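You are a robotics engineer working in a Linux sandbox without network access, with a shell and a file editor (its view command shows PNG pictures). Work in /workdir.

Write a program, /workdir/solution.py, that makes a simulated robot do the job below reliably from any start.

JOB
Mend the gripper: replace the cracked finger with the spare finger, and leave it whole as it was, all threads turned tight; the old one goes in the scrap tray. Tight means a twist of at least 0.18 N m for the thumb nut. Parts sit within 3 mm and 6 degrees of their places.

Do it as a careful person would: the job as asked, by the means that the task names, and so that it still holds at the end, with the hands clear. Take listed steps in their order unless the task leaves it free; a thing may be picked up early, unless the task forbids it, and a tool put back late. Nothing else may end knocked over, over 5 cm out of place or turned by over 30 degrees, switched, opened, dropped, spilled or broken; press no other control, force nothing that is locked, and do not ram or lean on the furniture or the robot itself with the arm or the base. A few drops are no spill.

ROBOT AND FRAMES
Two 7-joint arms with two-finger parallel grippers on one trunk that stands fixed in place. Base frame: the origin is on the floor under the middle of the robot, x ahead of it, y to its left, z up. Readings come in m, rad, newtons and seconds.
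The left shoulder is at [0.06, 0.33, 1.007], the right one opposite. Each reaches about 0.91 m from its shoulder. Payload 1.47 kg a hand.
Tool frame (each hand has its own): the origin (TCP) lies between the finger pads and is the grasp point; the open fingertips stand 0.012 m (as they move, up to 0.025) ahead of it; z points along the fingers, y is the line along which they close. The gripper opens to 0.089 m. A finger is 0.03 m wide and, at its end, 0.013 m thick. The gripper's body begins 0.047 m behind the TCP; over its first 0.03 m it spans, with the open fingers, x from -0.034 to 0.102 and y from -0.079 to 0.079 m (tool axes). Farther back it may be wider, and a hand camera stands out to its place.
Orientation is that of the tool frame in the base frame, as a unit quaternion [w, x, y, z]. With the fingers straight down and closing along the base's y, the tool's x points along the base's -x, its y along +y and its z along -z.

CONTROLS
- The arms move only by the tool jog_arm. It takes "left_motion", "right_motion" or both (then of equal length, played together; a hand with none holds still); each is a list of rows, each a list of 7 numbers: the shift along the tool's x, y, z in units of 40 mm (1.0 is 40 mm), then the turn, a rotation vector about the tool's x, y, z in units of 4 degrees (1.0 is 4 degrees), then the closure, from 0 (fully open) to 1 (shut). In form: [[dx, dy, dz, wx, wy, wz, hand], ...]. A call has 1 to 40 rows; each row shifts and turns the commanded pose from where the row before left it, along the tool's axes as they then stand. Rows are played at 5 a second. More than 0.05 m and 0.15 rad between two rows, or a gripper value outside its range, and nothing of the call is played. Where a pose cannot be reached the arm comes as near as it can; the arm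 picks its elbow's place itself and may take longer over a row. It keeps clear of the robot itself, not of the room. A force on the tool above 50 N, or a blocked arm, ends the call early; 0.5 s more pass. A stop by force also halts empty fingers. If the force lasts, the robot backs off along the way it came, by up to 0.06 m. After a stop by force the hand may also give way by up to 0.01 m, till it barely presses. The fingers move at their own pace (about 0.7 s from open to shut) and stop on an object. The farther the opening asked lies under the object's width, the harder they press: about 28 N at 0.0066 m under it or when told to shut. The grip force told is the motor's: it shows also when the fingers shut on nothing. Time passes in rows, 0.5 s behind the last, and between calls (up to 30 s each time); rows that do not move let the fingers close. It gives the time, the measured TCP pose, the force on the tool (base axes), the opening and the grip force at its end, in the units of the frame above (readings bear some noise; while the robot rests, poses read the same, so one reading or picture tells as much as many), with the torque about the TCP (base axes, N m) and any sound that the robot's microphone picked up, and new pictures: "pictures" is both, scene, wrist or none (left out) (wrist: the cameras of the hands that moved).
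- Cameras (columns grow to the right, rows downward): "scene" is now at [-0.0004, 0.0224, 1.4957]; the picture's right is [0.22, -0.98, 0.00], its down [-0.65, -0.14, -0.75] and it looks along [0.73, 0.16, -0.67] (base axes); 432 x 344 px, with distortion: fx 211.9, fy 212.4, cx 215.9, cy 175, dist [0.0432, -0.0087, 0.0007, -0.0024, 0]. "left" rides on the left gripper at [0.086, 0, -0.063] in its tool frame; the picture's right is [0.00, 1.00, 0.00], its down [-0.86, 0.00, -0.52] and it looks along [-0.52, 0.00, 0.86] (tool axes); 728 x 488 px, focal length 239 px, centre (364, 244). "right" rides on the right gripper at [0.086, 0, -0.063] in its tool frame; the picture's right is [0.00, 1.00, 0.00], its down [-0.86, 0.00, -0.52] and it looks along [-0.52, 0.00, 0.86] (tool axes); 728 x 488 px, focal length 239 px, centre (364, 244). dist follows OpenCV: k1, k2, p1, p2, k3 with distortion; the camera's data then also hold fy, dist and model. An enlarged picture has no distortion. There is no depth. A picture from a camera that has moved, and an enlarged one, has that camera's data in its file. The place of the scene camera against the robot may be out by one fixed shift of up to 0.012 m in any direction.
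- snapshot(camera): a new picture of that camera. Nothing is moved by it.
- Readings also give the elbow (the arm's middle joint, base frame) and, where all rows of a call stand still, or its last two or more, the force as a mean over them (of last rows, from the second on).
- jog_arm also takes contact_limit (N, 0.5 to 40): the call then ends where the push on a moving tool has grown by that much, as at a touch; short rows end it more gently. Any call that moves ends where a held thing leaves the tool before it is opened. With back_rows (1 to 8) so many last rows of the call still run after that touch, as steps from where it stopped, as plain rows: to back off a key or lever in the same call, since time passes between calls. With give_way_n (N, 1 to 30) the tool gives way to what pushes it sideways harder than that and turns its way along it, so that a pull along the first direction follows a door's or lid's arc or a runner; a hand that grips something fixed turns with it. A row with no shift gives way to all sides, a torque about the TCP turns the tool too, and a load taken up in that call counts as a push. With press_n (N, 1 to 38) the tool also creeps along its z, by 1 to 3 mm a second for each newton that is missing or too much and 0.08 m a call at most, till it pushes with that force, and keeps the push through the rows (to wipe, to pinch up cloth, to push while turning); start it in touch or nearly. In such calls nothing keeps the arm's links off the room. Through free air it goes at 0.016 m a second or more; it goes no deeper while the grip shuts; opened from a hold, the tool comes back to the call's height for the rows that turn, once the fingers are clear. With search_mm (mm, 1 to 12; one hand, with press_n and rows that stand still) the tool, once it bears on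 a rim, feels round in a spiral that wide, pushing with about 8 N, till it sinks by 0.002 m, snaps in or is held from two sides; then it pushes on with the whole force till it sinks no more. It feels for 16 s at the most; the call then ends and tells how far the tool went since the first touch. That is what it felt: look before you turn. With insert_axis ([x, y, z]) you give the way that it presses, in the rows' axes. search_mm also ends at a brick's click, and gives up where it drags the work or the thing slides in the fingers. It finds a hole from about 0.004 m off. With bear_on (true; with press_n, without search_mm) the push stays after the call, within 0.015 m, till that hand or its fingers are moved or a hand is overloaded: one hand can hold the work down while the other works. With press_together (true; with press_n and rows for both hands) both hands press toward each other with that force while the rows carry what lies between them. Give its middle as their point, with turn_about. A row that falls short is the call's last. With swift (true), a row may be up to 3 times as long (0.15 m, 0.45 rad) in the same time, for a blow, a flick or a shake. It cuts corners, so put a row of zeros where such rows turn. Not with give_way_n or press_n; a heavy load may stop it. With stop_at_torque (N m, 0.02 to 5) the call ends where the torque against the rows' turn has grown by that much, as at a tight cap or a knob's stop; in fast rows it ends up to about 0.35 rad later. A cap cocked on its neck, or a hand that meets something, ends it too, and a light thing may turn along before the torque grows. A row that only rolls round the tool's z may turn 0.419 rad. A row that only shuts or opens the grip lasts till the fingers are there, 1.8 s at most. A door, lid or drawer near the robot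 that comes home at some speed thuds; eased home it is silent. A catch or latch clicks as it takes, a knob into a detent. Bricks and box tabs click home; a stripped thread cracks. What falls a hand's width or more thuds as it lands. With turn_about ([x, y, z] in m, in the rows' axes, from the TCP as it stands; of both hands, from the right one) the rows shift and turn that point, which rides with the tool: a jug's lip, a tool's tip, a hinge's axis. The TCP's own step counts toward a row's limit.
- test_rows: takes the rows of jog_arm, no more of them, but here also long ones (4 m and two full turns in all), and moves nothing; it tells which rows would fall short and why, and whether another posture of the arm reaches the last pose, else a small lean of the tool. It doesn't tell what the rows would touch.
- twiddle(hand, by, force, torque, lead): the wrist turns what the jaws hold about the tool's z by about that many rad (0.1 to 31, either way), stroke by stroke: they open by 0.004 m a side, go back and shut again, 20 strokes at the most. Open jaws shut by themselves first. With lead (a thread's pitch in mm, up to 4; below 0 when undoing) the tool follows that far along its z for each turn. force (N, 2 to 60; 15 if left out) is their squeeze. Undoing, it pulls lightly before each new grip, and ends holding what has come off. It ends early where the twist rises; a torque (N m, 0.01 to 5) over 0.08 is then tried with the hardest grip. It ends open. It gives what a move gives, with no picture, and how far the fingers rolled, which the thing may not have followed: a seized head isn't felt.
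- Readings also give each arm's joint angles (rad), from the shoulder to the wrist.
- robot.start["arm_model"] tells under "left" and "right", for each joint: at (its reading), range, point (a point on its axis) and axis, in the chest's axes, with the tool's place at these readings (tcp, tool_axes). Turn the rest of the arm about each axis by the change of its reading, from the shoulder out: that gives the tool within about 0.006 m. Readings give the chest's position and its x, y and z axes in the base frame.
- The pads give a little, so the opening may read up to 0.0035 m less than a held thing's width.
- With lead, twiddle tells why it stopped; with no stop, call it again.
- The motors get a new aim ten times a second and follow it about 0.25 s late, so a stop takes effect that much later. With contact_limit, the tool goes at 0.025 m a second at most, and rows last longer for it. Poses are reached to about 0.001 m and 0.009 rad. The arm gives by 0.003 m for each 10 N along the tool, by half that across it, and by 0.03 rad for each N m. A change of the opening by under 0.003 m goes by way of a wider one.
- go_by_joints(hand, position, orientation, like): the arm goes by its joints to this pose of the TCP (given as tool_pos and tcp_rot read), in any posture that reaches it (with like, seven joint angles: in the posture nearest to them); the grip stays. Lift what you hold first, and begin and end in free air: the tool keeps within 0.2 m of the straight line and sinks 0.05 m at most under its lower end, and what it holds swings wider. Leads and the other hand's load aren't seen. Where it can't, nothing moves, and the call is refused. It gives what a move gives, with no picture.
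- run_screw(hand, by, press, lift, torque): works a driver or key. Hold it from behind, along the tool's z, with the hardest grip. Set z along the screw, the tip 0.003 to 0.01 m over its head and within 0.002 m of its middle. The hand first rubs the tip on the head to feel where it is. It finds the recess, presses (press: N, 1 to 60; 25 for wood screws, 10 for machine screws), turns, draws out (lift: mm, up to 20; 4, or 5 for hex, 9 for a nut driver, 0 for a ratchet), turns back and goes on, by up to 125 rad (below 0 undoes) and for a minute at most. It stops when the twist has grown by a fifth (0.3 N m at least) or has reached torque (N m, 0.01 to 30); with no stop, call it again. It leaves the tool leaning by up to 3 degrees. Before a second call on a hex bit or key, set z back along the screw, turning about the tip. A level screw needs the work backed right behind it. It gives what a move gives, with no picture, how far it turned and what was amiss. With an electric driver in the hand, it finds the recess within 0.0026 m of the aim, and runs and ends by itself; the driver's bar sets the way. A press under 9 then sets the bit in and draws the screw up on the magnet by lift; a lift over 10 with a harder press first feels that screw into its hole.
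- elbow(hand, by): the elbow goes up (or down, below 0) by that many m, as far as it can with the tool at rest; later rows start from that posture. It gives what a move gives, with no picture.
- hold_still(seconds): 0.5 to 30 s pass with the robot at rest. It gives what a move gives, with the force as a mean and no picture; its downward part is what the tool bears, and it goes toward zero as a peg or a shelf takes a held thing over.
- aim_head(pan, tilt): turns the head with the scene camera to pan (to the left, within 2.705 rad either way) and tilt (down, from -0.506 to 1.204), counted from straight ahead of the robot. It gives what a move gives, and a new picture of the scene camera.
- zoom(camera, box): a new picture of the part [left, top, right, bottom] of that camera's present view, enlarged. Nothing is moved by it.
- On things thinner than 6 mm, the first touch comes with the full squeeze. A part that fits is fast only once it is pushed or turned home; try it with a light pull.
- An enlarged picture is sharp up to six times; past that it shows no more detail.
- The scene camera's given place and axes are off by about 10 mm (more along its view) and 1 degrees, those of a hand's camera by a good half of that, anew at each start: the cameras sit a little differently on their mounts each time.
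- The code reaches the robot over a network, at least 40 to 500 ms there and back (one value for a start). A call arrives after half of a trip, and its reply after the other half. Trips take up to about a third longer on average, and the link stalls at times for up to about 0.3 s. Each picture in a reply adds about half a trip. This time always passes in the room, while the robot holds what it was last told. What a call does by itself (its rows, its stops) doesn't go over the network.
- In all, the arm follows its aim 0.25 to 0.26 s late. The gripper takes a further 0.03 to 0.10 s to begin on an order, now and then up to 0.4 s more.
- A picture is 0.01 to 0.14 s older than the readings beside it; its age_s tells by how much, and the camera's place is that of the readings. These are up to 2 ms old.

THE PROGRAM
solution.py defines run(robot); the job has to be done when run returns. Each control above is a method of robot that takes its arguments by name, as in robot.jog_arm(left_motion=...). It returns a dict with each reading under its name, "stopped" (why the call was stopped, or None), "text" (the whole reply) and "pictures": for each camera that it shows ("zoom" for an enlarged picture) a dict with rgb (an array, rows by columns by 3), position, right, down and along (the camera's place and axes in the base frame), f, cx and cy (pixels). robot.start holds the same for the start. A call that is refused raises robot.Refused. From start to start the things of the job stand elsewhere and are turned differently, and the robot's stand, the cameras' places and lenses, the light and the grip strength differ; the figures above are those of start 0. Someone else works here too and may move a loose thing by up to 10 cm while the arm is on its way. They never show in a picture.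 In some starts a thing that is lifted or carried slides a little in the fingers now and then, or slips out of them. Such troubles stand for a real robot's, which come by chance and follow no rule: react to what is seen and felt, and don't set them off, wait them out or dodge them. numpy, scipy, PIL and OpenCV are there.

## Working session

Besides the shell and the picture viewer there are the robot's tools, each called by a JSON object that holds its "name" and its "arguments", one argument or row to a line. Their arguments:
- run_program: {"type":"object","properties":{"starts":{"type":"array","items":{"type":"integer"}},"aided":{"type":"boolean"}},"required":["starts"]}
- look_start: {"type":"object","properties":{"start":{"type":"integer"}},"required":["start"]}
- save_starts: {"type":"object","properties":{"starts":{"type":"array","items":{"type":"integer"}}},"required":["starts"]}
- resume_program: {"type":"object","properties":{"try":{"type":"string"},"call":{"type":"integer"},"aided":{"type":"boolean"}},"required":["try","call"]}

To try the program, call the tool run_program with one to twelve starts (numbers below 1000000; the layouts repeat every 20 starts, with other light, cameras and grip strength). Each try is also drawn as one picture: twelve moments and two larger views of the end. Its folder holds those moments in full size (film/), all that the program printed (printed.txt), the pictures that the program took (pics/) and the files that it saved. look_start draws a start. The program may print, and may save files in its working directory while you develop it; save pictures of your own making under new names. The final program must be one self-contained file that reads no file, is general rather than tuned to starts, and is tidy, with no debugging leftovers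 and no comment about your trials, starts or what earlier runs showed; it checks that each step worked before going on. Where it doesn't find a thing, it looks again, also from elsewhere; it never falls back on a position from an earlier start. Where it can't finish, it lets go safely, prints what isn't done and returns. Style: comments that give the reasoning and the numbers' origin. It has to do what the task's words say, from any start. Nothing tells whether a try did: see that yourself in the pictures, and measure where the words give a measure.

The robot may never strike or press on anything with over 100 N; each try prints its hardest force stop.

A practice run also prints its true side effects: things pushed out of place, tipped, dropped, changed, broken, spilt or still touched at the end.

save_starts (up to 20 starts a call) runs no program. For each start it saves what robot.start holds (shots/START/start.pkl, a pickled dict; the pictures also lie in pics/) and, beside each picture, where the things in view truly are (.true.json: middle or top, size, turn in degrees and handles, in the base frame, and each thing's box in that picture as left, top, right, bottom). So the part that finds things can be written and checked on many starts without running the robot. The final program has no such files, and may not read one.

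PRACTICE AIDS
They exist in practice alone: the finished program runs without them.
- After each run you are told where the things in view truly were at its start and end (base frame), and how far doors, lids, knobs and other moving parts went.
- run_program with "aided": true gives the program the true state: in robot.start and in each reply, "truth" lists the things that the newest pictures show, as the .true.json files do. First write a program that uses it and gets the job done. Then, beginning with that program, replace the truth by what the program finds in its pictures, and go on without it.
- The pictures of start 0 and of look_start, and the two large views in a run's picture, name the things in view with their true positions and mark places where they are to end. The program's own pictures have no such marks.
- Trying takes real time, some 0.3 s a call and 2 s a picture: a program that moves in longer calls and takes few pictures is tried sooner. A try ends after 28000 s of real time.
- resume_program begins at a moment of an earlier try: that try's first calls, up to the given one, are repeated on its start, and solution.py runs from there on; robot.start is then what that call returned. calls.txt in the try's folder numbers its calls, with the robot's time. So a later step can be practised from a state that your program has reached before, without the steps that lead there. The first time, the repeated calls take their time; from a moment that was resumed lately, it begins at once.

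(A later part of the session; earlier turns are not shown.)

View /workdir/v/m.png

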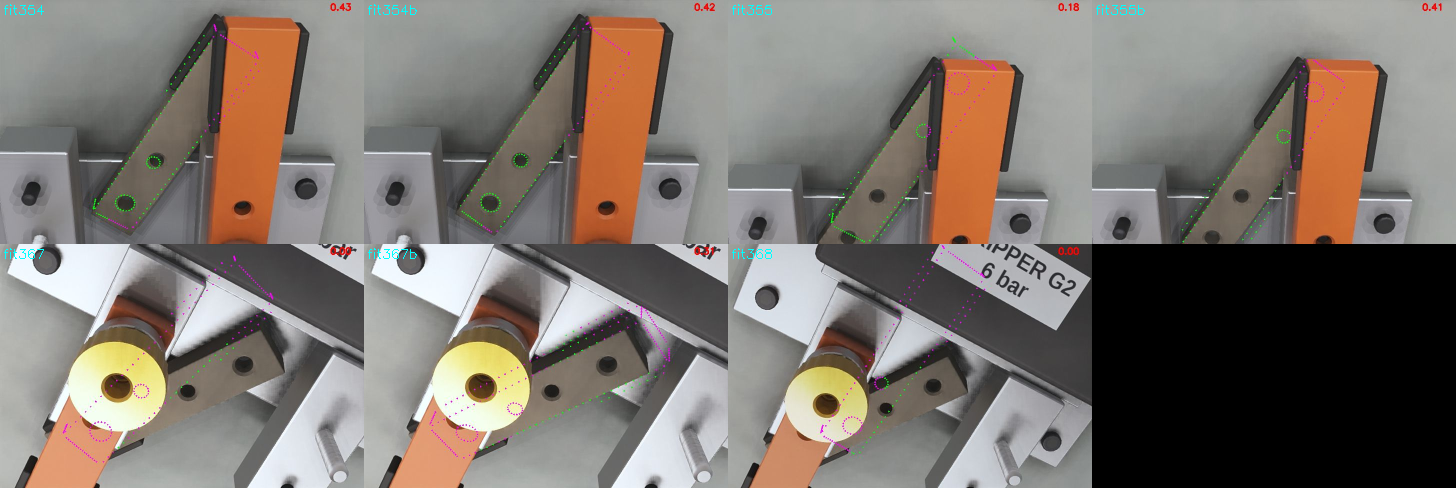

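{"name": "run_program", "arguments": {
  "starts": [5011,5012,5013,5014,5015,5016,5018,5019,5023,5024,5030,5035]
}}

```text
start 5011: the program ran to its end; ended at 580 s after 180 calls; force stops 0; side effects: none; picture: runs/048_start5011/film.png
truly, at the start (base frame, m): orange finger middle [0.67, 0.036, 0.794], turned -90.0 degrees; clamp collar middle [0.707, 0.036, 0.804], turned -90.0 degrees; spare finger middle [0.585, -0.112, 0.746], turned -107.0 degrees; clamp collar middle [0.707, -0.036, 0.804], turned -90.0 degrees; thumb nut middle [0.707, 0.036, 0.817], turned -90.0 degrees; thumb nut middle [0.707, -0.036, 0.817], turned -90.0 degrees; cracked finger middle [0.671, -0.036, 0.794], turned -90.0 degrees; scrap tray top [0.71, 0.24, 0.744], turned 90.0 degrees; scrap tray middle [0.71, 0.24, 0.754], turned -90.0 degrees
truly, at the end (base frame, m): orange finger middle [0.67, 0.036, 0.794], turned -90.0 degrees; spare finger middle [0.671, -0.036, 0.794], turned -90.0 degrees; clamp collar middle [0.707, -0.035, 0.804], turned -91.0 degrees; thumb nut middle [0.707, 0.036, 0.817], turned -90.0 degrees; thumb nut middle [0.707, -0.036, 0.817], turned -65.0 degrees; cracked finger middle [0.713, 0.241, 0.75], turned -90.0 degrees; scrap tray top [0.71, 0.24, 0.744], turned 90.0 degrees
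The gripper is mended.

start 5012: the program ran to its end; ended at 566 s after 179 calls; force stops 0; side effects: none; picture: runs/048_start5012/film.png
truly, at the start (base frame, m): orange finger middle [0.62, 0.086, 0.794], turned -90.0 degrees; clamp collar middle [0.657, 0.086, 0.804], turned -90.0 degrees; spare finger middle [0.574, -0.115, 0.746], turned -42.0 degrees; clamp collar middle [0.657, 0.014, 0.804], turned -90.0 degrees; thumb nut middle [0.657, 0.086, 0.817], turned -90.0 degrees; thumb nut middle [0.657, 0.014, 0.817], turned -90.0 degrees; cracked finger middle [0.62, 0.014, 0.794], turned -90.0 degrees; scrap tray top [0.66, 0.29, 0.744], turned 90.0 degrees
truly, at the end (base frame, m): orange finger middle [0.62, 0.086, 0.794], turned -90.0 degrees; spare finger middle [0.621, 0.014, 0.794], turned -91.0 degrees; clamp collar middle [0.658, 0.014, 0.804], turned 7.0 degrees; thumb nut middle [0.657, 0.086, 0.817], turned -90.0 degrees; thumb nut middle [0.657, 0.014, 0.817], turned 114.0 degrees; cracked finger middle [0.663, 0.288, 0.75], turned -90.0 degrees; scrap tray top [0.66, 0.29, 0.744], turned 90.0 degrees; scrap tray middle [0.66, 0.29, 0.754], turned -90.0 degrees
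The gripper is mended.

start 5013: the program ran to its end; ended at 601 s after 194 calls; force stops 0; side effects: none; picture: runs/048_start5013/film.png
truly, at the start (base frame, m): orange finger middle [0.621, -0.064, 0.794], turned -90.0 degrees; clamp collar middle [0.657, -0.064, 0.804], turned -90.0 degrees; spare finger middle [0.552, -0.017, 0.746], turned 14.0 degrees; clamp collar middle [0.657, -0.136, 0.804], turned -90.0 degrees; thumb nut middle [0.657, -0.064, 0.817], turned -90.0 degrees; thumb nut middle [0.657, -0.136, 0.817], turned -90.0 degrees; cracked finger middle [0.621, -0.136, 0.794], turned -90.0 degrees; scrap tray top [0.66, 0.14, 0.744], turned 90.0 degrees; scrap tray middle [0.66, 0.14, 0.754], turned -90.0 degrees
truly, at the end (base frame, m): orange finger middle [0.621, -0.064, 0.794], turned -90.0 degrees; spare finger middle [0.621, -0.136, 0.794], turned -90.0 degrees; clamp collar middle [0.657, -0.135, 0.804], turned -130.0 degrees; thumb nut middle [0.657, -0.064, 0.817], turned -90.0 degrees; thumb nut middle [0.657, -0.136, 0.817], turned -128.0 degrees; cracked finger middle [0.66, 0.138, 0.75], turned -90.0 degrees; scrap tray top [0.66, 0.14, 0.744], turned 90.0 degrees
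The gripper is mended.

start 5014: the program ran to its end; ended at 581 s after 190 calls; force stops 0; side effects: none; picture: runs/048_start5014/film.png
truly, at the start (base frame, m): orange finger middle [0.62, 0.036, 0.794], turned -90.0 degrees; clamp collar middle [0.657, 0.036, 0.804], turned -90.0 degrees; spare finger middle [0.701, -0.208, 0.746], turned 104.0 degrees; clamp collar middle [0.657, -0.036, 0.804], turned -90.0 degrees; thumb nut middle [0.657, 0.036, 0.817], turned -90.0 degrees; thumb nut middle [0.657, -0.036, 0.817], turned -90.0 degrees; cracked finger middle [0.621, -0.036, 0.794], turned -90.0 degrees; scrap tray top [0.66, 0.24, 0.744], turned 90.0 degrees; scrap tray middle [0.66, 0.24, 0.754], turned -90.0 degrees
truly, at the end (base frame, m): orange finger middle [0.62, 0.036, 0.794], turned -90.0 degrees; spare finger middle [0.621, -0.036, 0.794], turned -90.0 degrees; clamp collar middle [0.657, -0.036, 0.804], turned -71.0 degrees; thumb nut middle [0.657, 0.036, 0.817], turned -90.0 degrees; thumb nut middle [0.657, -0.036, 0.817], turned -159.0 degrees; cracked finger middle [0.662, 0.237, 0.75], turned -90.0 degrees; scrap tray top [0.66, 0.24, 0.744], turned 90.0 degrees; scrap tray middle [0.66, 0.24, 0.754], turned -90.0 degrees
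The gripper is mended.

start 5015: the program ran to its end; ended at 599 s after 194 calls; force stops 0; side effects: none; picture: runs/048_start5015/film.png
truly, at the start (base frame, m): orange finger middle [0.621, 0.136, 0.794], turned -90.0 degrees; clamp collar middle [0.657, 0.136, 0.804], turned -90.0 degrees; spare finger middle [0.621, -0.161, 0.746], turned 76.0 degrees; clamp collar middle [0.657, 0.064, 0.804], turned -90.0 degrees; thumb nut middle [0.657, 0.136, 0.817], turned -90.0 degrees; thumb nut middle [0.657, 0.064, 0.817], turned -90.0 degrees; cracked finger middle [0.621, 0.064, 0.794], turned -90.0 degrees; scrap tray top [0.538, 0.062, 0.744], turned 1.0 degrees; scrap tray middle [0.538, 0.062, 0.754], turned -179.0 degrees
truly, at the end (base frame, m): orange finger middle [0.621, 0.136, 0.794], turned -90.0 degrees; spare finger middle [0.621, 0.064, 0.794], turned -90.0 degrees; clamp collar middle [0.658, 0.064, 0.804], turned -108.0 degrees; thumb nut middle [0.657, 0.136, 0.817], turned -90.0 degrees; thumb nut middle [0.657, 0.064, 0.817], turned -149.0 degrees; cracked finger middle [0.54, 0.063, 0.75], turned 2.0 degrees; scrap tray top [0.538, 0.062, 0.744], turned 1.0 degrees
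The gripper is mended.

start 5016: the program ran to its end; ended at 630 s after 197 calls; force stops 0; side effects: none; picture: runs/048_start5016/film.png
truly, at the start (base frame, m): orange finger middle [0.464, -0.413, 0.794], turned -135.0 degrees; clamp collar middle [0.49, -0.439, 0.804], turned -135.0 degrees; spare finger middle [0.425, -0.362, 0.746], turned 147.0 degrees; thumb nut middle [0.49, -0.439, 0.817], turned -135.0 degrees; thumb nut middle [0.439, -0.49, 0.817], turned -135.0 degrees; cracked finger middle [0.413, -0.464, 0.794], turned -135.0 degrees; scrap tray top [0.636, -0.297, 0.744], turned 45.0 degrees; leaflet middle [0.689, -0.651, 0.873], turned -128.0 degrees; scrap tray middle [0.636, -0.297, 0.754], turned -135.0 degrees
truly, at the end (base frame, m): orange finger middle [0.464, -0.413, 0.794], turned -135.0 degrees; spare finger middle [0.413, -0.465, 0.794], turned -135.0 degrees; clamp collar middle [0.438, -0.49, 0.804], turned -135.0 degrees; thumb nut middle [0.49, -0.439, 0.817], turned -135.0 degrees; thumb nut middle [0.439, -0.49, 0.817], turned 163.0 degrees; cracked finger middle [0.636, -0.293, 0.75], turned -135.0 degrees; scrap tray top [0.636, -0.297, 0.744], turned 45.0 degrees; scrap tray middle [0.636, -0.297, 0.754], turned -135.0 degrees
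The gripper is mended.

start 5018: the program ran to its end; ended at 584 s after 184 calls; force stops 0; side effects: none; picture: runs/048_start5018/film.png
truly, at the start (base frame, m): orange finger middle [0.62, 0.036, 0.794], turned -90.0 degrees; clamp collar middle [0.657, 0.036, 0.804], turned -90.0 degrees; spare finger middle [0.672, -0.193, 0.746], turned 80.0 degrees; clamp collar middle [0.657, -0.036, 0.804], turned -90.0 degrees; thumb nut middle [0.657, 0.036, 0.817], turned -90.0 degrees; thumb nut middle [0.657, -0.036, 0.817], turned -90.0 degrees; cracked finger middle [0.621, -0.036, 0.794], turned -90.0 degrees; scrap tray top [0.66, 0.24, 0.744], turned 90.0 degrees; scrap tray middle [0.66, 0.24, 0.754], turned -90.0 degrees
truly, at the end (base frame, m): orange finger middle [0.62, 0.036, 0.794], turned -90.0 degrees; spare finger middle [0.62, -0.036, 0.794], turned -90.0 degrees; clamp collar middle [0.658, -0.036, 0.804], turned -94.0 degrees; thumb nut middle [0.657, 0.036, 0.817], turned -90.0 degrees; thumb nut middle [0.657, -0.036, 0.817], turned -168.0 degrees; cracked finger middle [0.661, 0.24, 0.75], turned -90.0 degrees; scrap tray top [0.66, 0.24, 0.744], turned 90.0 degrees; scrap tray middle [0.66, 0.24, 0.754], turned -90.0 degrees
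The gripper is mended.

start 5019: the program ran to its end; ended at 589 s after 186 calls; force stops 0; side effects: none; picture: runs/048_start5019/film.png
truly, at the start (base frame, m): orange finger middle [0.62, 0.036, 0.794], turned -90.0 degrees; clamp collar middle [0.657, 0.036, 0.804], turned -90.0 degrees; spare finger middle [0.698, -0.152, 0.746], turned -111.0 degrees; clamp collar middle [0.657, -0.036, 0.804], turned -90.0 degrees; thumb nut middle [0.657, 0.036, 0.817], turned -90.0 degrees; thumb nut middle [0.657, -0.036, 0.817], turned -90.0 degrees; cracked finger middle [0.621, -0.036, 0.794], turned -90.0 degrees; scrap tray top [0.66, 0.24, 0.744], turned 90.0 degrees
truly, at the end (base frame, m): orange finger middle [0.62, 0.036, 0.794], turned -90.0 degrees; spare finger middle [0.621, -0.036, 0.794], turned -90.0 degrees; clamp collar middle [0.657, -0.036, 0.804], turned -93.0 degrees; thumb nut middle [0.657, 0.036, 0.817], turned -90.0 degrees; thumb nut middle [0.657, -0.036, 0.817], turned 165.0 degrees; cracked finger middle [0.663, 0.241, 0.75], turned -90.0 degrees; scrap tray top [0.66, 0.24, 0.744], turned 90.0 degrees; scrap tray middle [0.66, 0.24, 0.754], turned -90.0 degrees
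The gripper is mended.

start 5023: the program ran to its end; ended at 578 s after 181 calls; force stops 0; side effects: none; picture: runs/048_start5023/film.png
truly, at the start (base frame, m): orange finger middle [0.67, 0.036, 0.794], turned -90.0 degrees; clamp collar middle [0.707, 0.036, 0.804], turned -90.0 degrees; spare finger middle [0.672, -0.227, 0.746], turned -73.0 degrees; clamp collar middle [0.707, -0.036, 0.804], turned -90.0 degrees; thumb nut middle [0.707, 0.036, 0.817], turned -90.0 degrees; thumb nut middle [0.707, -0.036, 0.817], turned -90.0 degrees; cracked finger middle [0.671, -0.036, 0.794], turned -90.0 degrees; scrap tray top [0.649, 0.121, 0.744], turned -19.0 degrees; scrap tray middle [0.649, 0.121, 0.754], turned 161.0 degrees
truly, at the end (base frame, m): orange finger middle [0.67, 0.036, 0.794], turned -90.0 degrees; clamp collar middle [0.707, 0.036, 0.804], turned -90.0 degrees; spare finger middle [0.671, -0.036, 0.794], turned -90.0 degrees; clamp collar middle [0.706, -0.036, 0.804], turned -70.0 degrees; thumb nut middle [0.707, 0.036, 0.817], turned -90.0 degrees; thumb nut middle [0.707, -0.036, 0.817], turned -119.0 degrees; cracked finger middle [0.653, 0.122, 0.75], turned -21.0 degrees; scrap tray top [0.649, 0.121, 0.744], turned -19.0 degrees
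The gripper is mended.

start 5024: the program ran to its end; ended at 1058 s after 590 calls; force stops 0; side effects: none; picture: runs/048_start5024/film.png
truly, at the start (base frame, m): orange finger middle [0.67, 0.036, 0.794], turned -90.0 degrees; clamp collar middle [0.707, 0.036, 0.804], turned -90.0 degrees; spare finger middle [0.651, -0.196, 0.746], turned 121.0 degrees; clamp collar middle [0.707, -0.036, 0.804], turned -90.0 degrees; thumb nut middle [0.707, 0.036, 0.817], turned -90.0 degrees; thumb nut middle [0.707, -0.036, 0.817], turned -90.0 degrees; cracked finger middle [0.671, -0.036, 0.794], turned -90.0 degrees; scrap tray top [0.71, 0.24, 0.744], turned 90.0 degrees; scrap tray middle [0.71, 0.24, 0.754], turned -90.0 degrees
truly, at the end (base frame, m): orange finger middle [0.67, 0.036, 0.794], turned -90.0 degrees; clamp collar middle [0.707, 0.036, 0.804], turned -90.0 degrees; spare finger middle [0.671, -0.036, 0.794], turned -90.0 degrees; clamp collar middle [0.707, -0.036, 0.804], turned 35.0 degrees; thumb nut middle [0.707, 0.036, 0.817], turned -90.0 degrees; thumb nut middle [0.707, -0.036, 0.817], turned -140.0 degrees; cracked finger middle [0.71, 0.244, 0.75], turned -90.0 degrees; scrap tray top [0.71, 0.24, 0.744], turned 90.0 degrees
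Searching, as the thumb nut slipped out.
Searching, as the collar slipped out.
The gripper is mended.

start 5030: the program ran to its end; ended at 634 s after 185 calls; force stops 0; side effects: none; picture: runs/048_start5030/film.png
truly, at the start (base frame, m): orange finger middle [0.62, 0.036, 0.794], turned -90.0 degrees; clamp collar middle [0.657, 0.036, 0.804], turned -90.0 degrees; spare finger middle [0.596, -0.26, 0.746], turned -83.0 degrees; clamp collar middle [0.657, -0.036, 0.804], turned -90.0 degrees; thumb nut middle [0.657, 0.036, 0.817], turned -90.0 degrees; thumb nut middle [0.657, -0.036, 0.817], turned -90.0 degrees; cracked finger middle [0.621, -0.036, 0.794], turned -90.0 degrees; scrap tray top [0.66, 0.24, 0.744], turned 90.0 degrees; scrap tray middle [0.66, 0.24, 0.754], turned -90.0 degrees
truly, at the end (base frame, m): orange finger middle [0.62, 0.036, 0.794], turned -90.0 degrees; spare finger middle [0.621, -0.036, 0.794], turned -90.0 degrees; clamp collar middle [0.656, -0.036, 0.804], turned -93.0 degrees; thumb nut middle [0.657, 0.036, 0.817], turned -90.0 degrees; thumb nut middle [0.657, -0.036, 0.817], turned -165.0 degrees; cracked finger middle [0.664, 0.243, 0.75], turned -90.0 degrees; scrap tray top [0.66, 0.24, 0.744], turned 90.0 degrees; scrap tray middle [0.66, 0.24, 0.754], turned -90.0 degrees
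The gripper is mended.

start 5035: the program ran to its end; ended at 708 s after 199 calls; force stops 0; side effects: none; picture: runs/048_start5035/film.png
truly, at the start (base frame, m): orange finger middle [0.621, 0.136, 0.794], turned -90.0 degrees; clamp collar middle [0.657, 0.136, 0.804], turned -90.0 degrees; spare finger middle [0.621, -0.161, 0.746], turned 76.0 degrees; clamp collar middle [0.657, 0.064, 0.804], turned -90.0 degrees; thumb nut middle [0.657, 0.136, 0.817], turned -90.0 degrees; thumb nut middle [0.657, 0.064, 0.817], turned -90.0 degrees; cracked finger middle [0.621, 0.064, 0.794], turned -90.0 degrees; scrap tray top [0.538, 0.062, 0.744], turned 1.0 degrees; scrap tray middle [0.538, 0.062, 0.754], turned -179.0 degrees
truly, at the end (base frame, m): orange finger middle [0.621, 0.136, 0.794], turned -90.0 degrees; spare finger middle [0.621, 0.064, 0.794], turned -90.0 degrees; clamp collar middle [0.657, 0.064, 0.804], turned -135.0 degrees; thumb nut middle [0.657, 0.136, 0.817], turned -90.0 degrees; thumb nut middle [0.657, 0.064, 0.817], turned 113.0 degrees; cracked finger middle [0.538, 0.063, 0.75], turned 3.0 degrees; scrap tray top [0.538, 0.062, 0.744], turned 1.0 degrees
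Searching, as the spare finger slipped out.
The gripper is mended.
```

```bash
cd /workdir && python3 summ.py runs/048_start5024 | cut -c1-2200; python3 summ.py runs/048_start50{11,12,13,14,15,16,18,19,23,30,35} | cut -c1-330
```

```text
048_start5024 590 none@12:spa tw-14 tw-14 tw-9.off  RECOVER@44 none@50:thu none@54:thu tilt@62:thu180 P:colR tilt@75:thu180 P:craL tilt@103:thu180 DRAG@103 OFF@109 [-0.1 0.2 5.1] 0.004 OFF@110 [ 3.1 -1.2 4.7] 0.01 OFF@112 [-1.6 2.1 -7.6] 0.011 tilt@114:thu180 tilt@115:thu180 P:thuL/23 tilt@120:thu180 tilt@124:thu180 none@127:col none@129:spa tilt@130:thu96 tilt@134:thu90 P:thuR/12 tilt@139:thu90 P:thuR/12 tilt@141:thu90 none@145:thu inspFail@145 none@148:col none@150:spa none@151:thu inspFail@151 P:spaR none@167:col P:spaR P:colR none@199:col inspFail@199 none@200:col inspFail@200  RECOVER@202 none@222:col none@242:col none@262:col tilt@272:col35 P:colR none@293:col none@314:col none@332:col tilt@336:col34 P:colR/12 tilt@340:col39 P:colR/12 tilt@358:col36 P:colR none@375:col none@394:col tilt@407:col36 P:colR none@428:col none@448:col none@468:col tilt@478:col38 P:colR tilt@498:col87 P:colL/23 tilt@502:col90 tilt@506:col71 tilt@507:col70 tilt@510:col16 SLID@510[ 0.   0.  -2.9]16 SLID@513[-1.6  0.1  2.6]-5 P:colR OFF@518 [-0.1 -1.7 4.5] 0.005 T@529(z100) P:thuR T@552(z102) tw14. tw14. tw7.8! tw0.0! | gri0.79 spa0.80 thu0.69 col0.29 cra0.88 tray0.50
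048_start5011 180 tw-14 tw-14 tw-8. T@43(z100) none@50:spa P:colR P:craL P:spaR T@100(z84) WIGGLE@103  P:colR P:thuR T@142(z101) tw14. tw14. tw7.8! tw0.2! | gri0.86 spa0.78 thu0.81 col0.87 cra0.88 tray0.59
048_start5012 179 tw-14 tw-14 tw-7. T@41(z97) P:colL P:craL P:spaR OFF@82 [ 0.6 2. -4.4] 0.007 T@94(z82) WIGGLE@97  P:colL SLID@123[-0.7 -0.1  0.5]4 P:thuL OFF@135 [ 2. -3.1 -2.6] 0.01 tw14. tw14. tw8.0! tw0.3! | gri0.92 spa0.75 thu0.84 col0.81 cra0.77 tray0.37
048_start5013 194 tw-14 tw-14 tw-7. T@41(z99) P:colR P:craL T@79(z31) P:spaR T@100(z83) WIGGLE@103  P:colR T@123(z100) P:thuR P:thuR OFF@150 [ 4.9 -0.3 2.9] 0.01 T@156(z100) tw14. tw14. tw7.7! tw0.4! OFF@188 [-3.5 -1.6 -2.5] 0.0 | gri0.90 spa0.68 thu0.64 col0.89 cra0.90 tray0.50
048_start5014 190 tw-14 tw-14 tw-6. T@41(z100) T@44(z100) P:colR none@65:thu P:craL P:spaR none@103:col P:spaR P:colR P:thuR tw14. tw14. tw7.8! tw0.3! | gri0.88 spa0.70 thu0.68 col0.86 cra0.75 tray0.46
048_start5015 194 tw-14 tw-14 tw-7. T@41(z99) none@47:tray T@50(z26) P:colL none@63:tray P:craR P:spaR P:spaL P:colL P:thuL T@156(z100) tw14. tw14. tw8.0! tw0.0! | gri0.88 spa0.67 thu0.84 col0.78 cra0.84 tray0.41
048_start5016 197 tw-14 tw-14 tw-7. T@41(z101) P:colR none@62:spa P:craR P:spaR none@94:thu none@96:col T@98(z29) P:spaR T@113(z84) WIGGLE@116  P:colR T@135(z89) P:thuR T@153(z103) T@159(z102) tw14. tw14. tw7.7! tw0.0! | gri0.89 spa0.80 thu0.86 col0.73 cra0.87 tray0.42
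048_start5018 184 tw-14 tw-14 tw-7. T@41(z101) P:colR P:craL SLID@80[ 0.3 -0.1  0.3]-4 P:spaR P:spaR P:colR P:thuR tw14. tw14. tw7.8! tw0.0! | gri0.91 spa0.79 thu0.77 col0.63 cra0.79 tray0.40
048_start5019 186 OFF@14 [-3.1 -0.6 -6. ] 0.012 tw-14 tw-14 tw-8.off P:colR P:craL OFF@65 [ 2.2 4.4 -1.1] 0.006 P:spaR P:spaR/12 P:spaR P:colR P:thuR SLID@151[-1.3  0.   0.1]0 tw14. OFF@163 [ 4.3 -1.8 1.2] 0.007 tw14. tw7.8! tw0.0! | gri0.91 spa0.71 thu0.73 col0.88 cra0.85 tray0.39
048_start5023 181 OFF@14 [ 2.6 -1.5 5. ] 0.003 tw-14 tw-14 tw-7. T@43(z100) P:colR OFF@55 [-2.9 2.3 -2.8] 0.009 none@64:thu P:craL OFF@77 [ 2.9 -2.5 2.6] 0.007 T@84(z40) P:spaR T@101(z85) WIGGLE@104  P:colR P:thuR tw14. tw14. tw7.8! tw0.0! | gri0.91 spa0.75 thu0.96 col0.86 cra0.67 tray0.53
048_start5030 185 none@12:spa none@15:spa tw-14 tw-14 tw-6. T@48(z99) T@51(z100) P:colR P:craL P:spaR T@108(z80) WIGGLE@111  P:colR P:thuR tw14. tw14. tw7.8! tw0.0! | gri0.89 spa0.67 thu0.74 col0.95 cra0.70 tray0.41
048_start5035 199 tw-14 tw-14 tw-5. T@41(z100) T@44(z100) T@47(z101) none@53:tray P:colL P:craR P:spaR  RECOVER@108 P:spaR P:colL T@144(z87) SLID@147[-2.1  0.1  1.6]4 P:thuL T@162(z102) tw14. tw14. tw8.0! tw0.3! | gri0.90 spa0.60 thu0.75 col0.83 cra0.86 tray0.25
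```

```bash
cd /workdir && cat build.sh && wc -l src/*.py && grep -n -A4 "^FAIR_SCORE" src/30_edges.py
```

```text
#!/bin/sh
cd /workdir; cat src/*.py > core.py
if [ "$1" = final ]; then cp core.py solution.py; else cat core.py devtail.py > solution.py; fi
python3 -c "import solution" && wc -l core.py
  109 src/10_geometry.py
  249 src/20_shapes.py
  171 src/30_edges.py
   88 src/35_search.py
  186 src/40_arm.py
   57 src/50_terrain.py
  328 src/60_bench.py
  448 src/70_job.py
 1636 total
7:FAIR_SCORE = 0.25  # of a sweep: a thing in plain view scores about twice this, clutter about half
8-
9-class View:
10-    """A picture, the pose of its camera (axes: right, down, along) and the boxes that may hide things."""
11-
```

```bash
cd /workdir && cat src/10_geometry.py src/20_shapes.py src/30_edges.py
```

```text
"""Mends the gripper on the bench: the cracked finger comes off, the spare finger goes on.

The order is the leaflet's: thumb nut off, collar off, cracked finger into the scrap tray,
spare finger over stud and dowel, collar on, thumb nut on and tight.

Things are found by sliding their known outline over a picture and are then measured by
fitting it to the edges of an enlarged one. Every part is looked at just before it is
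gripped, again in the hand before it is set down, and once more when it has been let go,
so a part that was moved, has slid or has dropped is simply found and fetched again.
Lengths are in m, angles in rad, forces in N.
"""
import functools
import itertools

import cv2
import numpy as np
from scipy import ndimage
from scipy.spatial.transform import Rotation

UP = np.array([0.0, 0.0, 1.0])


class Trouble(Exception):
    """A step could not be done; the text says why."""


class Slipped(Exception):
    """The held part has left the fingers of this arm."""

    def __init__(self, arm):
        super().__init__(f"the {arm.part.name} slipped out")
        self.arm, arm.part = arm, None


# ---------------------------------------------------------------- poses

def rot(vector):
    return cv2.Rodrigues(np.array(vector, float))[0]


def unit(vector):
    return np.asarray(vector) / (np.linalg.norm(vector) + 1e-12)


def wrap(angle):
    return (angle + np.pi) % (2 * np.pi) - np.pi


def turn_between(start, end):
    """The rotation vector, in the axes start, that turns them into the axes end."""
    return Rotation.from_matrix(start.T @ end).as_rotvec()


def swing(start, end):
    """The shortest rotation vector that turns one direction into another."""
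    axis = np.cross(start, end)
    return unit(axis) * np.arctan2(np.linalg.norm(axis), np.dot(start, end))


class Pose:
    """Place p and axes R of a frame; pose(points) carries points out of that frame."""

    def __init__(self, p, R=None):
        self.p = np.array(p, float)
        self.R = np.eye(3) if R is None else np.array(R, float)

    def __call__(self, points):
        return np.asarray(points, float) @ self.R.T + self.p

    def __matmul__(self, other):
        return Pose(self(other.p), self.R @ other.R)

    def inverse(self):
        return Pose(-self.R.T @ self.p, self.R.T)

    def shifted(self, by):
        return Pose(self.p + by, self.R)

    def nudged(self, step):
        """Shifted by step[:3] and turned by step[3:], both in the frame's own axes."""
        return self @ Pose(step[:3], rot(step[3:]))

    def apart(self, other):
        """Distance and angle to another pose."""
        return np.linalg.norm(other.p - self.p), np.linalg.norm(turn_between(self.R, other.R))

    @property
    def yaw(self):
        return float(np.arctan2(self.R[1, 0], self.R[0, 0]))

    @property
    def tilt(self):
        """How far z is from pointing up: 0 for a part that lies upright."""
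        return float(np.arccos(np.clip(self.R[2, 2], -1, 1)))

    @property
    def slant(self):
        """How far z is from pointing down: 0 for a hand with its fingers straight down."""
        return np.pi - self.tilt


def level(p, yaw=0.0):
    """The pose of a thing that lies flat."""
    return Pose(p, rot(yaw * UP))


def downward(p, yaw, lean=0.0):
    """A tool that points down, its camera's side toward yaw; lean swings the fingers to that side."""
    return Pose(p, rot(yaw * UP) @ np.diag([1.0, -1.0, -1.0]) @ rot([0, lean, 0]))


# ---------------------------------------------------------------- shapes
# The sizes are those of the gripper on the bench and of its parts, measured in pictures.
# An outline is a list of edge samples. Each is four vectors: its place, its direction, and two
# normals that must both face the camera for the edge to show (zeros: it always shows).

ALWAYS = np.zeros(3)


def edge(points, directions, first=ALWAYS, second=ALWAYS):
    return np.stack(np.broadcast_arrays(points, directions, first, second), axis=1)


def crease(points, directions, first, second):
    """An edge between two faces with these normals: it shows when either of them does."""
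    return np.vstack([edge(points, directions, first), edge(points, directions, -first, second)])


def line(start, end, gap):
    """Points and direction of a straight edge."""
    span = np.subtract(end, start)
    return np.linspace(start, end, max(2, round(np.linalg.norm(span) / gap))), unit(span)


def spokes(count, first=0.0):
    angle = (np.arange(count) + first) * 2 * np.pi / count
    return np.column_stack([np.cos(angle), np.sin(angle), np.zeros(count)])


def circle(centre, radius, count):
    """Points and directions of a level circle."""
    return centre + radius * spokes(count), np.cross(UP, spokes(count))


def oblong(centre, half_x, half_y, corner, gap):
    """The four sides of a level rectangle, without its corners."""
    sides = []
    for sign in (-1, 1):
        sides += [edge(*line((corner - half_x, sign * half_y, 0), (half_x - corner, sign * half_y, 0), gap)),
                  edge(*line((sign * half_x, corner - half_y, 0), (sign * half_x, half_y - corner, 0), gap))]
    return carried(np.vstack(sides), Pose(centre))


def drum(radius, low, high):
    """The edges of an upright cylinder: the middles of its chamfered rims, and the flanks where it turns from view."""
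    edges = [crease(*circle(z * UP, radius - 0.00035, 56), face, spokes(56)) for z, face in ((low, -UP), (high, UP))]
    for z, side in itertools.product(np.arange(low + 0.0015, high - 0.001, 0.0015), (-0.5, 0.5)):
        edges.append(edge(z * UP + radius * spokes(36), UP, spokes(36, side), -spokes(36, -side)))
    return np.vstack(edges)


def block(corners, gaps):
    """The edges of a box; gaps is their samples' spacing along x, y and z (None: those do not show)."""
    axes, edges = np.eye(3), []
    for k, i, j in ((0, 2, 1), (1, 2, 0), (2, 1, 0)):
        for a, b in itertools.product((0, 1), (0, 1)) if gaps[k] else ():
            ends = corners + np.outer((0.002, -0.002), axes[k])
            ends[:, i], ends[:, j] = corners[a, i], corners[b, j]
            edges.append(crease(*line(*ends, gaps[k]), (2 * a - 1) * axes[i], (2 * b - 1) * axes[j]))
    return np.vstack(edges)


def carried(outline, pose):
    outline = outline @ pose.R.T
    outline[:, 0] += pose.p
    return outline


def facing(outline, eye):
    """The samples of an outline that its own body does not hide from this point."""
    return outline[np.all(np.einsum("nkj,nj->nk", outline[:, 2:], eye - outline[:, 0]) >= 0, axis=1)]


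def box(x, y, z):
    """A box from three ranges, as its lowest and its highest corner."""
    return np.sort([x, y, z]).T


def lattice(corners, gap):
    """Points that fill a box."""
    ticks = [np.linspace(low, high, 1 + int(np.ceil((high - low) / gap))) for low, high in corners.T]
    return np.stack(np.meshgrid(*ticks), axis=-1).reshape(-1, 3)


class Thing:
    """A thing's form in its own frame (origin on its underside, z up) and where it was last seen.

    spots are points that show its colour, boxes the room it takes. grips are the points at which
    it may be gripped, each with its width there. rests are the tilts about x at which it can lie.
    """

    def __init__(self, name, outline, spots, boxes, grips=(), rests=(0.0,), is_round=False):
        self.name, self.outline, self.spots, self.boxes = name, outline, spots, boxes
        self.grips, self.rests, self.round = grips, rests, is_round
        self.height = max(corners[1, 2] for corners in boxes)
        self.body = outline[:, 0] if is_round else np.vstack([lattice(corners, 0.005) for corners in boxes])
        self.middle = (self.body.min(axis=0) + self.body.max(axis=0)) / 2
        self.pose = None

    def lying(self, R, point=np.zeros(3)):
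        """The pose with these axes in which its middle is over the point and it touches that height."""
        x, y, _ = R @ self.middle
        return Pose(point - (x, y, (self.body @ R[2]).min()), R)

    def edges(self, pose):
        """Its outline at this pose, less the edges along the ground: they drown in its shadow."""
        outline = carried(self.outline, pose)
        return outline[outline[:, 0, 2] > pose(self.body)[:, 2].min() + 0.0015]

    def attitudes(self, tilt, pitch=0.0):
        """All turns about the vertical at this tilt and pitch, so close that its ends move by 3 mm."""
        count = 1 if self.round and abs(np.sin(tilt)) < 0.1 else round(np.pi * np.ptp(self.body[:, 0]) / 0.003)
        R = rot((0, pitch, 0)) @ rot((tilt, 0, 0))
        return [self.lying(rot(yaw * UP) @ R) for yaw in np.arange(count) * 2 * np.pi / count]

    def settled(self, R):
        """The axes that it comes to rest with when let go with these."""
        up = R[2]
        side = unit(up * (self.round, 1, 0) + (0, 1e-9, 0))
        rest = max((np.sin(tilt) * side + np.cos(tilt) * UP for tilt in self.rests), key=lambda rest: rest @ up)
        return R @ rot(swing(rest, up))


def holes(x, radius, height, count):
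    """The chamfers at both ends of a hole through a part."""
    return [edge(*circle((x, 0, z), radius, count), face) for z, face in ((0, -UP), (height, UP))]


def ring(name, colour, radius, low, high, rests, hub=()):
    outline = np.vstack([drum(radius, low, high), *holes(0, 0.00415, high, 24), *hub])
    middle = (low + high) / 2 * UP
    spots = [(colour, point) for point in middle + 0.009 * spokes(8)]
    return Thing(name, outline, spots, [box((-radius, radius), (-radius, radius), (0, high))],
                 grips=[(middle, 2 * radius)], rests=rests, is_round=True)


def collar():
    return ring("collar", "grey", 0.01135, 0, 0.008, rests=(0, np.pi / 2))


def thumb_nut():
    """A knurled head on a hub. It can lie upright, on its head, on its side, or on both rims."""
    hub = [edge(*circle(np.zeros(3), 0.0081, 36), -UP)]
    return ring("thumb nut", "brass", 0.013, 0.006, 0.018, rests=(0, np.pi, np.pi / 2, 0.93), hub=hub)


def finger(name, colour):
    """A finger: the origin lies under the stud's hole, the padded tip at -x. Its two faces are alike.

    The first grip is close to its centre of mass, clear of the stud and of the black pads.
    """
    outline = [block(box((-0.0848, 0.0119), (-0.0099, 0.0099), (0.0002, 0.0118)), (0.003, 0.001, 0.001)),
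               block(box((-0.083, -0.053), (-0.0129, 0.0129), (0.001, 0.011)), (0.003, None, None)),
               *holes(0, 0.0043, 0.012, 20), *(carried(hole, Pose(0.001 * UP)) for hole in holes(-0.024, 0.00285, 0.01, 16))]
    for y in (-0.0129, 0.0129):  # where a pad ends shows only on a finger that lies on its side
        outline.append(edge(*line((-0.053, y, 0.002), (-0.053, y, 0.01), 0.001), (0, y, 0.013), (0, y, -0.013)))
    spots = [(colour, (x, 0, 0.006)) for x in (0.007, -0.009, -0.015, -0.034, -0.042, -0.05, -0.065, -0.077)]
    spots += [("black", (x, y, 0.009)) for x in (-0.06, -0.076) for y in (-0.0117, 0.0117)]
    boxes = [box((-0.052, 0.012), (-0.01, 0.01), (0, 0.012)), box((-0.085, -0.052), (-0.013, 0.013), (0, 0.012))]
    grips = [(np.array([x, 0, 0.006]), width) for x, width in ((-0.029, 0.020), (-0.068, 0.026), (-0.003, 0.020))]
    return Thing(name, np.vstack(outline), spots, boxes, grips, rests=(0, np.pi / 2))


def tray():
    """The scrap tray: the origin lies under its middle, the long sides run along x."""
    spots = [("red", (x, y, 0.016)) for x in (-0.06, -0.02, 0.02, 0.06) for y in (-0.04, 0, 0.04)]
    boxes = [box((-0.075, 0.075), (-0.055, 0.055), (0, 0.004))]
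    for sign in (-1, 1):
        boxes += [box((sign * 0.069, sign * 0.075), (-0.055, 0.055), (0, 0.028)),
                  box((-0.075, 0.075), (sign * 0.049, sign * 0.055), (0, 0.028))]
    return Thing("scrap tray", oblong((0, 0, 0.0275), 0.074, 0.054, 0.012, 0.005), spots, boxes)


# The gripper to be mended is called the fixture here, to tell it from the robot's own. Its origin
# lies on the bench midway between the two studs; x points from its fingers to its body.
STUD_Y = 0.036
FINGER_SEAT, COLLAR_SEAT, NUT_SEAT = 0.048, 0.060, 0.068  # the undersides of the parts on a stud
STUD_TOP = 0.076
THREAD = 0.006  # the nut's travel from tight to free
PITCH = 0.001   # M6


def fixture(sides):
    """The fixture with its finger, collar and nut on these sides (1: left, -1: right)."""
    outline = [oblong((0.06, 0, 0.0562), 0.0101, 0.0251, 0.001, 0.002)]  # the white label
    spots = []
    boxes = [box((-0.012, 0.132), (-0.085, 0.085), (0, 0.0075)),  # plate
             box((0.013, 0.03), (-0.056, 0.056), (0, 0.042)),     # rail
             box((0.03, 0.087), (-0.06, 0.06), (0, 0.056)),       # body
             box((0.087, 0.132), (-0.028, 0.028), (0, 0.066))]    # flange
    for sign in (-1, 1):
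        y = sign * STUD_Y
        outline += [edge(*circle((0.073, sign * 0.045, 0.0706), 0.005, 16)),  # air fitting
                    edge(*circle((0, sign * 0.073, 0.01), 0.005, 12)),        # screw
                    edge(*line((-0.008, sign * 0.085, 0.0075), (0.06, sign * 0.085, 0.0075), 0.006)),
                    edge(*line((-0.012, sign * 0.06, 0.0075), (-0.012, sign * 0.082, 0.0075), 0.004))]
        spots.append(("blue", (0.073, sign * 0.045, 0.0706)))
        boxes += [box((0.068, 0.078), (sign * 0.04, sign * 0.05), (0, 0.0706)),
                  box((-0.038, 0.03), (y - 0.0115, y + 0.0115), (0, FINGER_SEAT)),  # carrier
                  box((-0.003, 0.003), (y - 0.003, y + 0.003), (0, STUD_TOP))]
        if sign in sides:
            nut, bar = thumb_nut(), finger("", "")
            nut_top, bar_top = (facing(part.outline, 100 * UP) for part in (nut, bar))
            bar_top = bar_top[(bar_top[:, 0, 0] < -0.018) & (bar_top[:, 0, 2] > 0.01)]  # what the nut leaves free
            outline += [carried(nut_top[nut_top[:, 0, 2] > 0.017], Pose((0, y, NUT_SEAT))),
                        carried(bar_top[::2], Pose((0, y, FINGER_SEAT)))]
            spots += [("brass", point) for point in (0, y, NUT_SEAT + nut.height) + 0.008 * spokes(4)]
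            boxes += [corners + (0, y, FINGER_SEAT) for corners in bar.boxes]
            boxes.append(box((-0.013, 0.013), (y - 0.013, y + 0.013), (COLLAR_SEAT, NUT_SEAT + nut.height)))
    return Thing("gripper", np.vstack(outline), spots, boxes)


# The robot's own hand, in its tool frame: from its description and, for the details, from pictures and touch.
WIDEST = 0.0889
PALM = box((-0.035, 0.035), (-0.056, 0.056), (-0.15, -0.047))


def tip_reach(opening):
    """How far the fingertips stand ahead of the TCP: they swing forward as they close."""
    return 0.025 - 0.0125 * np.clip((opening - 0.03) / 0.059, 0, 1) ** 2


def finger_boxes(opening):
    """The two fingers: each a thin tip and, behind a shoulder that comes forward as they close, thick links."""
    half, shoulder = opening / 2, -0.01 - opening / 4
    return [box((-x, x), (sign * half, sign * (half + thick)), span) for sign in (-1, 1)
            for x, thick, span in ((0.016, 0.013, (shoulder, tip_reach(opening))), (0.019, 0.04, (-0.075, shoulder)))]


@functools.lru_cache(maxsize=None)
def hand_body(opening):
    """Points of the fingers, the palm, the camera and the wrist."""
    camera = box((0.035, 0.104), (-0.026, 0.026), (-0.09, -0.047))
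    wrist = box((-0.11, 0.06), (-0.06, 0.06), (-0.3, -0.19))
    return np.vstack([*(lattice(corners, 0.006) for corners in finger_boxes(opening)),
                      lattice(PALM, 0.012), lattice(camera, 0.012), lattice(wrist, 0.03)])


def pad_outline():
    """Edges of the fully open fingers that the hand's camera sees."""
    edges = []
    for sign in (-1, 1):
        inner, outer = sign * 0.0444, sign * 0.05155
        edges += [line((-0.010, inner, 0.01097), (0.011, inner, 0.01097), 0.001),
                  line((-0.0141, inner, -0.022), (-0.0141, inner, 0.007), 0.001),
                  line((0.016, outer, -0.002), (0.016, outer, 0.010), 0.0006),
                  line((0.016, sign * 0.0479, 0.01019), (0.016, sign * 0.0514, 0.01019), 0.0005)]
    return np.vstack([edge(*piece) for piece in edges])


# ---------------------------------------------------------------- pictures

# The share of an outline that lies on edges is about 0.9 for a true fit and under 0.45 for a chance one.
GOOD_FIT, SURE_FIT = 0.58, 0.72
FAIR_SCORE = 0.25  # of a sweep: a thing in plain view scores about twice this, clutter about half

class View:
    """A picture, the pose of its camera (axes: right, down, along) and the boxes that may hide things."""

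    def __init__(self, picture, camera=None, blockers=()):
        self.camera = camera or Pose(picture["position"], np.column_stack([picture[k] for k in ("right", "down", "along")]))
        self.blockers = list(blockers)
        self.rgb = np.asarray(picture["rgb"], np.float32)
        self.size = np.array(self.rgb.shape[1::-1])
        self.f, self.centre = float(picture["f"]), np.array([picture["cx"], picture["cy"]], float)
        if picture.get("dist") is not None:
            square = np.array([[self.f, 0, picture["cx"]], [0, self.f, picture["cy"]], [0, 0, 1]])
            lens = square + np.diag([0, picture.get("fy", self.f) - self.f, 0])
            self.rgb = cv2.undistort(self.rgb, lens, np.asarray(picture["dist"], float), None, square)

    def project(self, points):
        local = (np.asarray(points) - self.camera.p) @ self.camera.R
        depth = np.where(local[..., 2:] > 0.01, local[..., 2:], 1e-6)
        return self.centre + self.f * local[..., :2] / depth

    def scale(self, point):
        """Pixels per m at this point."""
        return self.f / max(0.02, (point - self.camera.p) @ self.camera.R[:, 2])

    def sample(self, pixels, image=None):
        """The picture's values at these pixels (whose middles lie at 0.5)."""
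        image = self.rgb if image is None else image
        flat = np.clip(pixels.reshape(-1, pixels.shape[-2], 2) - 0.5, -9, 9999).astype(np.float32)
        values = cv2.remap(image, flat, None, cv2.INTER_LINEAR, borderMode=cv2.BORDER_REPLICATE)
        return values.reshape(pixels.shape[:-1] + image.shape[2:])

    def shows(self, points):
        """Which points lie inside the picture and behind none of the blockers."""
        pixels = self.project(points)
        seen = np.all((pixels > 4) & (pixels < self.size - 4), axis=-1)
        for pose, boxes in self.blockers:
            eye = pose.inverse()(self.camera.p)
            ray = pose.inverse()(points) - eye
            ray = np.where(np.abs(ray) < 1e-9, 1e-9, ray)
            end = 1 - 0.008 / np.linalg.norm(ray, axis=-1)  # a box does not hide what lies on its surface
            for low, high in boxes:
                first, second = (low - eye) / ray, (high - eye) / ray
                near, far = np.minimum(first, second).max(axis=-1), np.maximum(first, second).min(axis=-1)
                seen &= np.maximum(near, 0) > np.minimum(far, end)
        return seen

    def frame(self, points):
        """The box to enlarge so that it holds these points; past six times there is no more detail."""
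        pixels = np.clip(self.project(points), 0, self.size)
        low, high = pixels.min(axis=0), pixels.max(axis=0)
        half = self.size / 2 * np.clip(((high - low) / self.size).max(), 1 / 6, 0.98)
        middle = np.clip((low + high) / 2, half, self.size - half)
        return [int(round(value)) for value in (*(middle - half), *(middle + half))]


def share_of(hits, visible, total):
    """The hits among what is visible; a thing that is over half hidden gains nothing by that."""
    return hits / np.maximum(visible, total / 2)


def edge_strength(slope):
    """Colour change per pixel, squashed to 0..1 so that faint and strong edges count alike (noise is about 1)."""
    size = np.linalg.norm(slope, axis=-1)
    return size / (size + 6.0)


def across(view, outline):
    """Where the samples lie in the picture, and the unit vectors across the edge there."""
    pixels = view.project(outline[..., 0, :])
    along = view.project(outline[..., 0, :] + 1e-4 * outline[..., 1, :]) - pixels
    along /= np.linalg.norm(along, axis=-1, keepdims=True) + 1e-12
    return pixels, along[..., ::-1] * (-1, 1)


def best_match(view, outline, pose, doubt):
    """Of a grid of poses within doubt of this one, the one that lays the outline on the most edges.

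    doubt holds three shifts and three turns. The grid is 1 mm fine; one of over 12000 poses (a third
    of a second's work) is done in rounds, coarse first.
    """
    eye = pose.inverse()(view.camera.p)
    shown = facing(outline, eye)
    shown = shown[view.shows(pose(shown[:, 0]))]
    if len(shown) < 10:
        return pose
    shown = shown[::max(1, len(shown) // 100)]
    lever = np.r_[1, 1, 1, [np.linalg.norm(np.cross(axis, shown[:, 0]), axis=1).mean() for axis in np.eye(3)]]
    gap = 0.001
    while np.prod(2 * np.floor(doubt * lever / gap) + 1) > 12000:
        gap *= 1.2
    ticks = [np.arange(-count, count + 1) * gap / arm for count, arm in zip(np.floor(doubt * lever / gap), lever)]
    shifts, turns = (np.array(list(itertools.product(*part))) for part in (ticks[:3], ticks[3:]))

    sigma = max(1.0, 0.6 * gap * view.scale(pose(shown[:, 0].mean(axis=0))))
    soft = cv2.GaussianBlur(view.rgb, (0, 0), sigma) * (sigma / 8)
    slopes = [cv2.Sobel(soft, -1, 1, 0), cv2.Sobel(soft, -1, 0, 1)]
    scores = []
    for turn in turns:
        turned = carried(shown, pose.nudged(np.r_[0, 0, 0, turn]))
        pixels = view.project(turned[:, 0] + (shifts @ pose.R.T)[:, None])
        normals = across(view, turned)[1]
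        scores.append(edge_strength(sum(view.sample(pixels, slopes[k]) * normals[:, k:k + 1] for k in (0, 1))).mean(axis=1))
    turn, shift = np.unravel_index(np.argmax(scores), (len(turns), len(shifts)))
    best = pose.nudged(np.r_[shifts[shift], turns[turn]])
    if gap == 0.001:
        return best
    return best_match(view, outline, best, np.minimum(doubt, gap / lever) * (doubt * lever >= 0.001))


def nearest_edges(view, pixels, normals, reach):
    """Across each sample, the sharpest edge within reach, nearer ones preferred: its offset and weight.

    Taking the broad slope off the fine one keeps soft shadows from passing for edges.
    """
    offsets = np.arange(-np.ceil(reach) - 10, np.ceil(reach) + 10.1, 0.5)
    middles = pixels[:, None] + offsets[:, None] * normals[:, None]
    profile = np.mean([view.sample(middles + side * normals[:, None, ::-1] * (1, -1)) for side in (-2, 0, 2)], axis=0)
    fine, broad = (2 * ndimage.gaussian_filter1d(profile, sigma, axis=1, order=1) for sigma in (1.8, 8))
    sharp = np.linalg.norm(fine, axis=-1) - np.linalg.norm(broad, axis=-1) > 1.3  # colour steps per pixel; noise has 1
    strength = edge_strength(fine)
    left, mid, right = strength[:, :-2], strength[:, 1:-1], strength[:, 2:]
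    nearness = (1 - 0.6 * (offsets[1:-1] / reach) ** 2) * (np.abs(offsets[1:-1]) <= reach)
    merit = mid * nearness * ((mid >= left) & (mid > right) & sharp[:, 1:-1])
    rows, peak = np.arange(len(pixels)), merit.argmax(axis=1)
    left, mid, right = left[rows, peak], mid[rows, peak], right[rows, peak]
    found = merit[rows, peak] > 0
    return offsets[peak + 1] + 0.25 * found * (right - left) / np.maximum(2 * mid - left - right, 1e-6), found * mid


def fit_outline(view, outline, pose, doubt):
    """Finds the outline within doubt of this pose and draws it onto the edges of the picture.

    Returns the pose and the share of the visible outline that lies within 0.25 mm of an edge. It is
    taken in the direction that fits worst, as any two parallel edges would fit most of a finger.
    """
    doubt = np.asarray(doubt, float)
    pose = best_match(view, outline, pose, doubt)
    free = np.flatnonzero(doubt)
    prior = np.diag((2 / doubt[free]) ** 2)
    step = np.zeros(6)
    for span in (0.0015, 0.001, 0.0007, 0.0005):  # how far off an edge is sought: at first a little over the grid
        now = pose.nudged(step)
        shown = facing(outline, now.inverse()(view.camera.p))
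        part = shown[view.shows(now(shown[:, 0]))]
        if len(part) < 0.2 * len(shown):
            return now, 0.0
        pixels, normals = across(view, carried(part, now))
        scale = view.scale(now(part[:, 0].mean(axis=0)))
        reach, tolerance = max(2.0, span * scale), max(0.6, 0.00025 * scale)
        error, strength = nearest_edges(view, pixels, normals, reach)

        # Robust least squares in the free dimensions, with the doubt as a prior.
        slopes = np.column_stack([
            ((view.project(pose.nudged(step + 1e-5 * np.eye(6)[k])(part[:, 0])) - pixels) * normals).sum(axis=1) / 1e-5
            for k in free])
        change = np.zeros(len(free))
        for width in np.geomspace(reach, 0.6 * tolerance, 8):
            weighted = slopes.T * strength / (1 + ((error - slopes @ change) / width) ** 2) ** 2 / tolerance ** 2
            change = np.linalg.solve(weighted @ slopes + prior, weighted @ error - prior @ step[free])
        step[free] += change
    hits = (strength > 0) & (np.abs(error - slopes @ change) < tolerance)
    weights = (normals @ spokes(16)[:8, :2].T) ** 2 + 0.1
    worst = (hits @ weights / weights.sum(axis=0)).min()
    return pose.nudged(step), share_of(worst * len(part), len(part), len(shown))
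```

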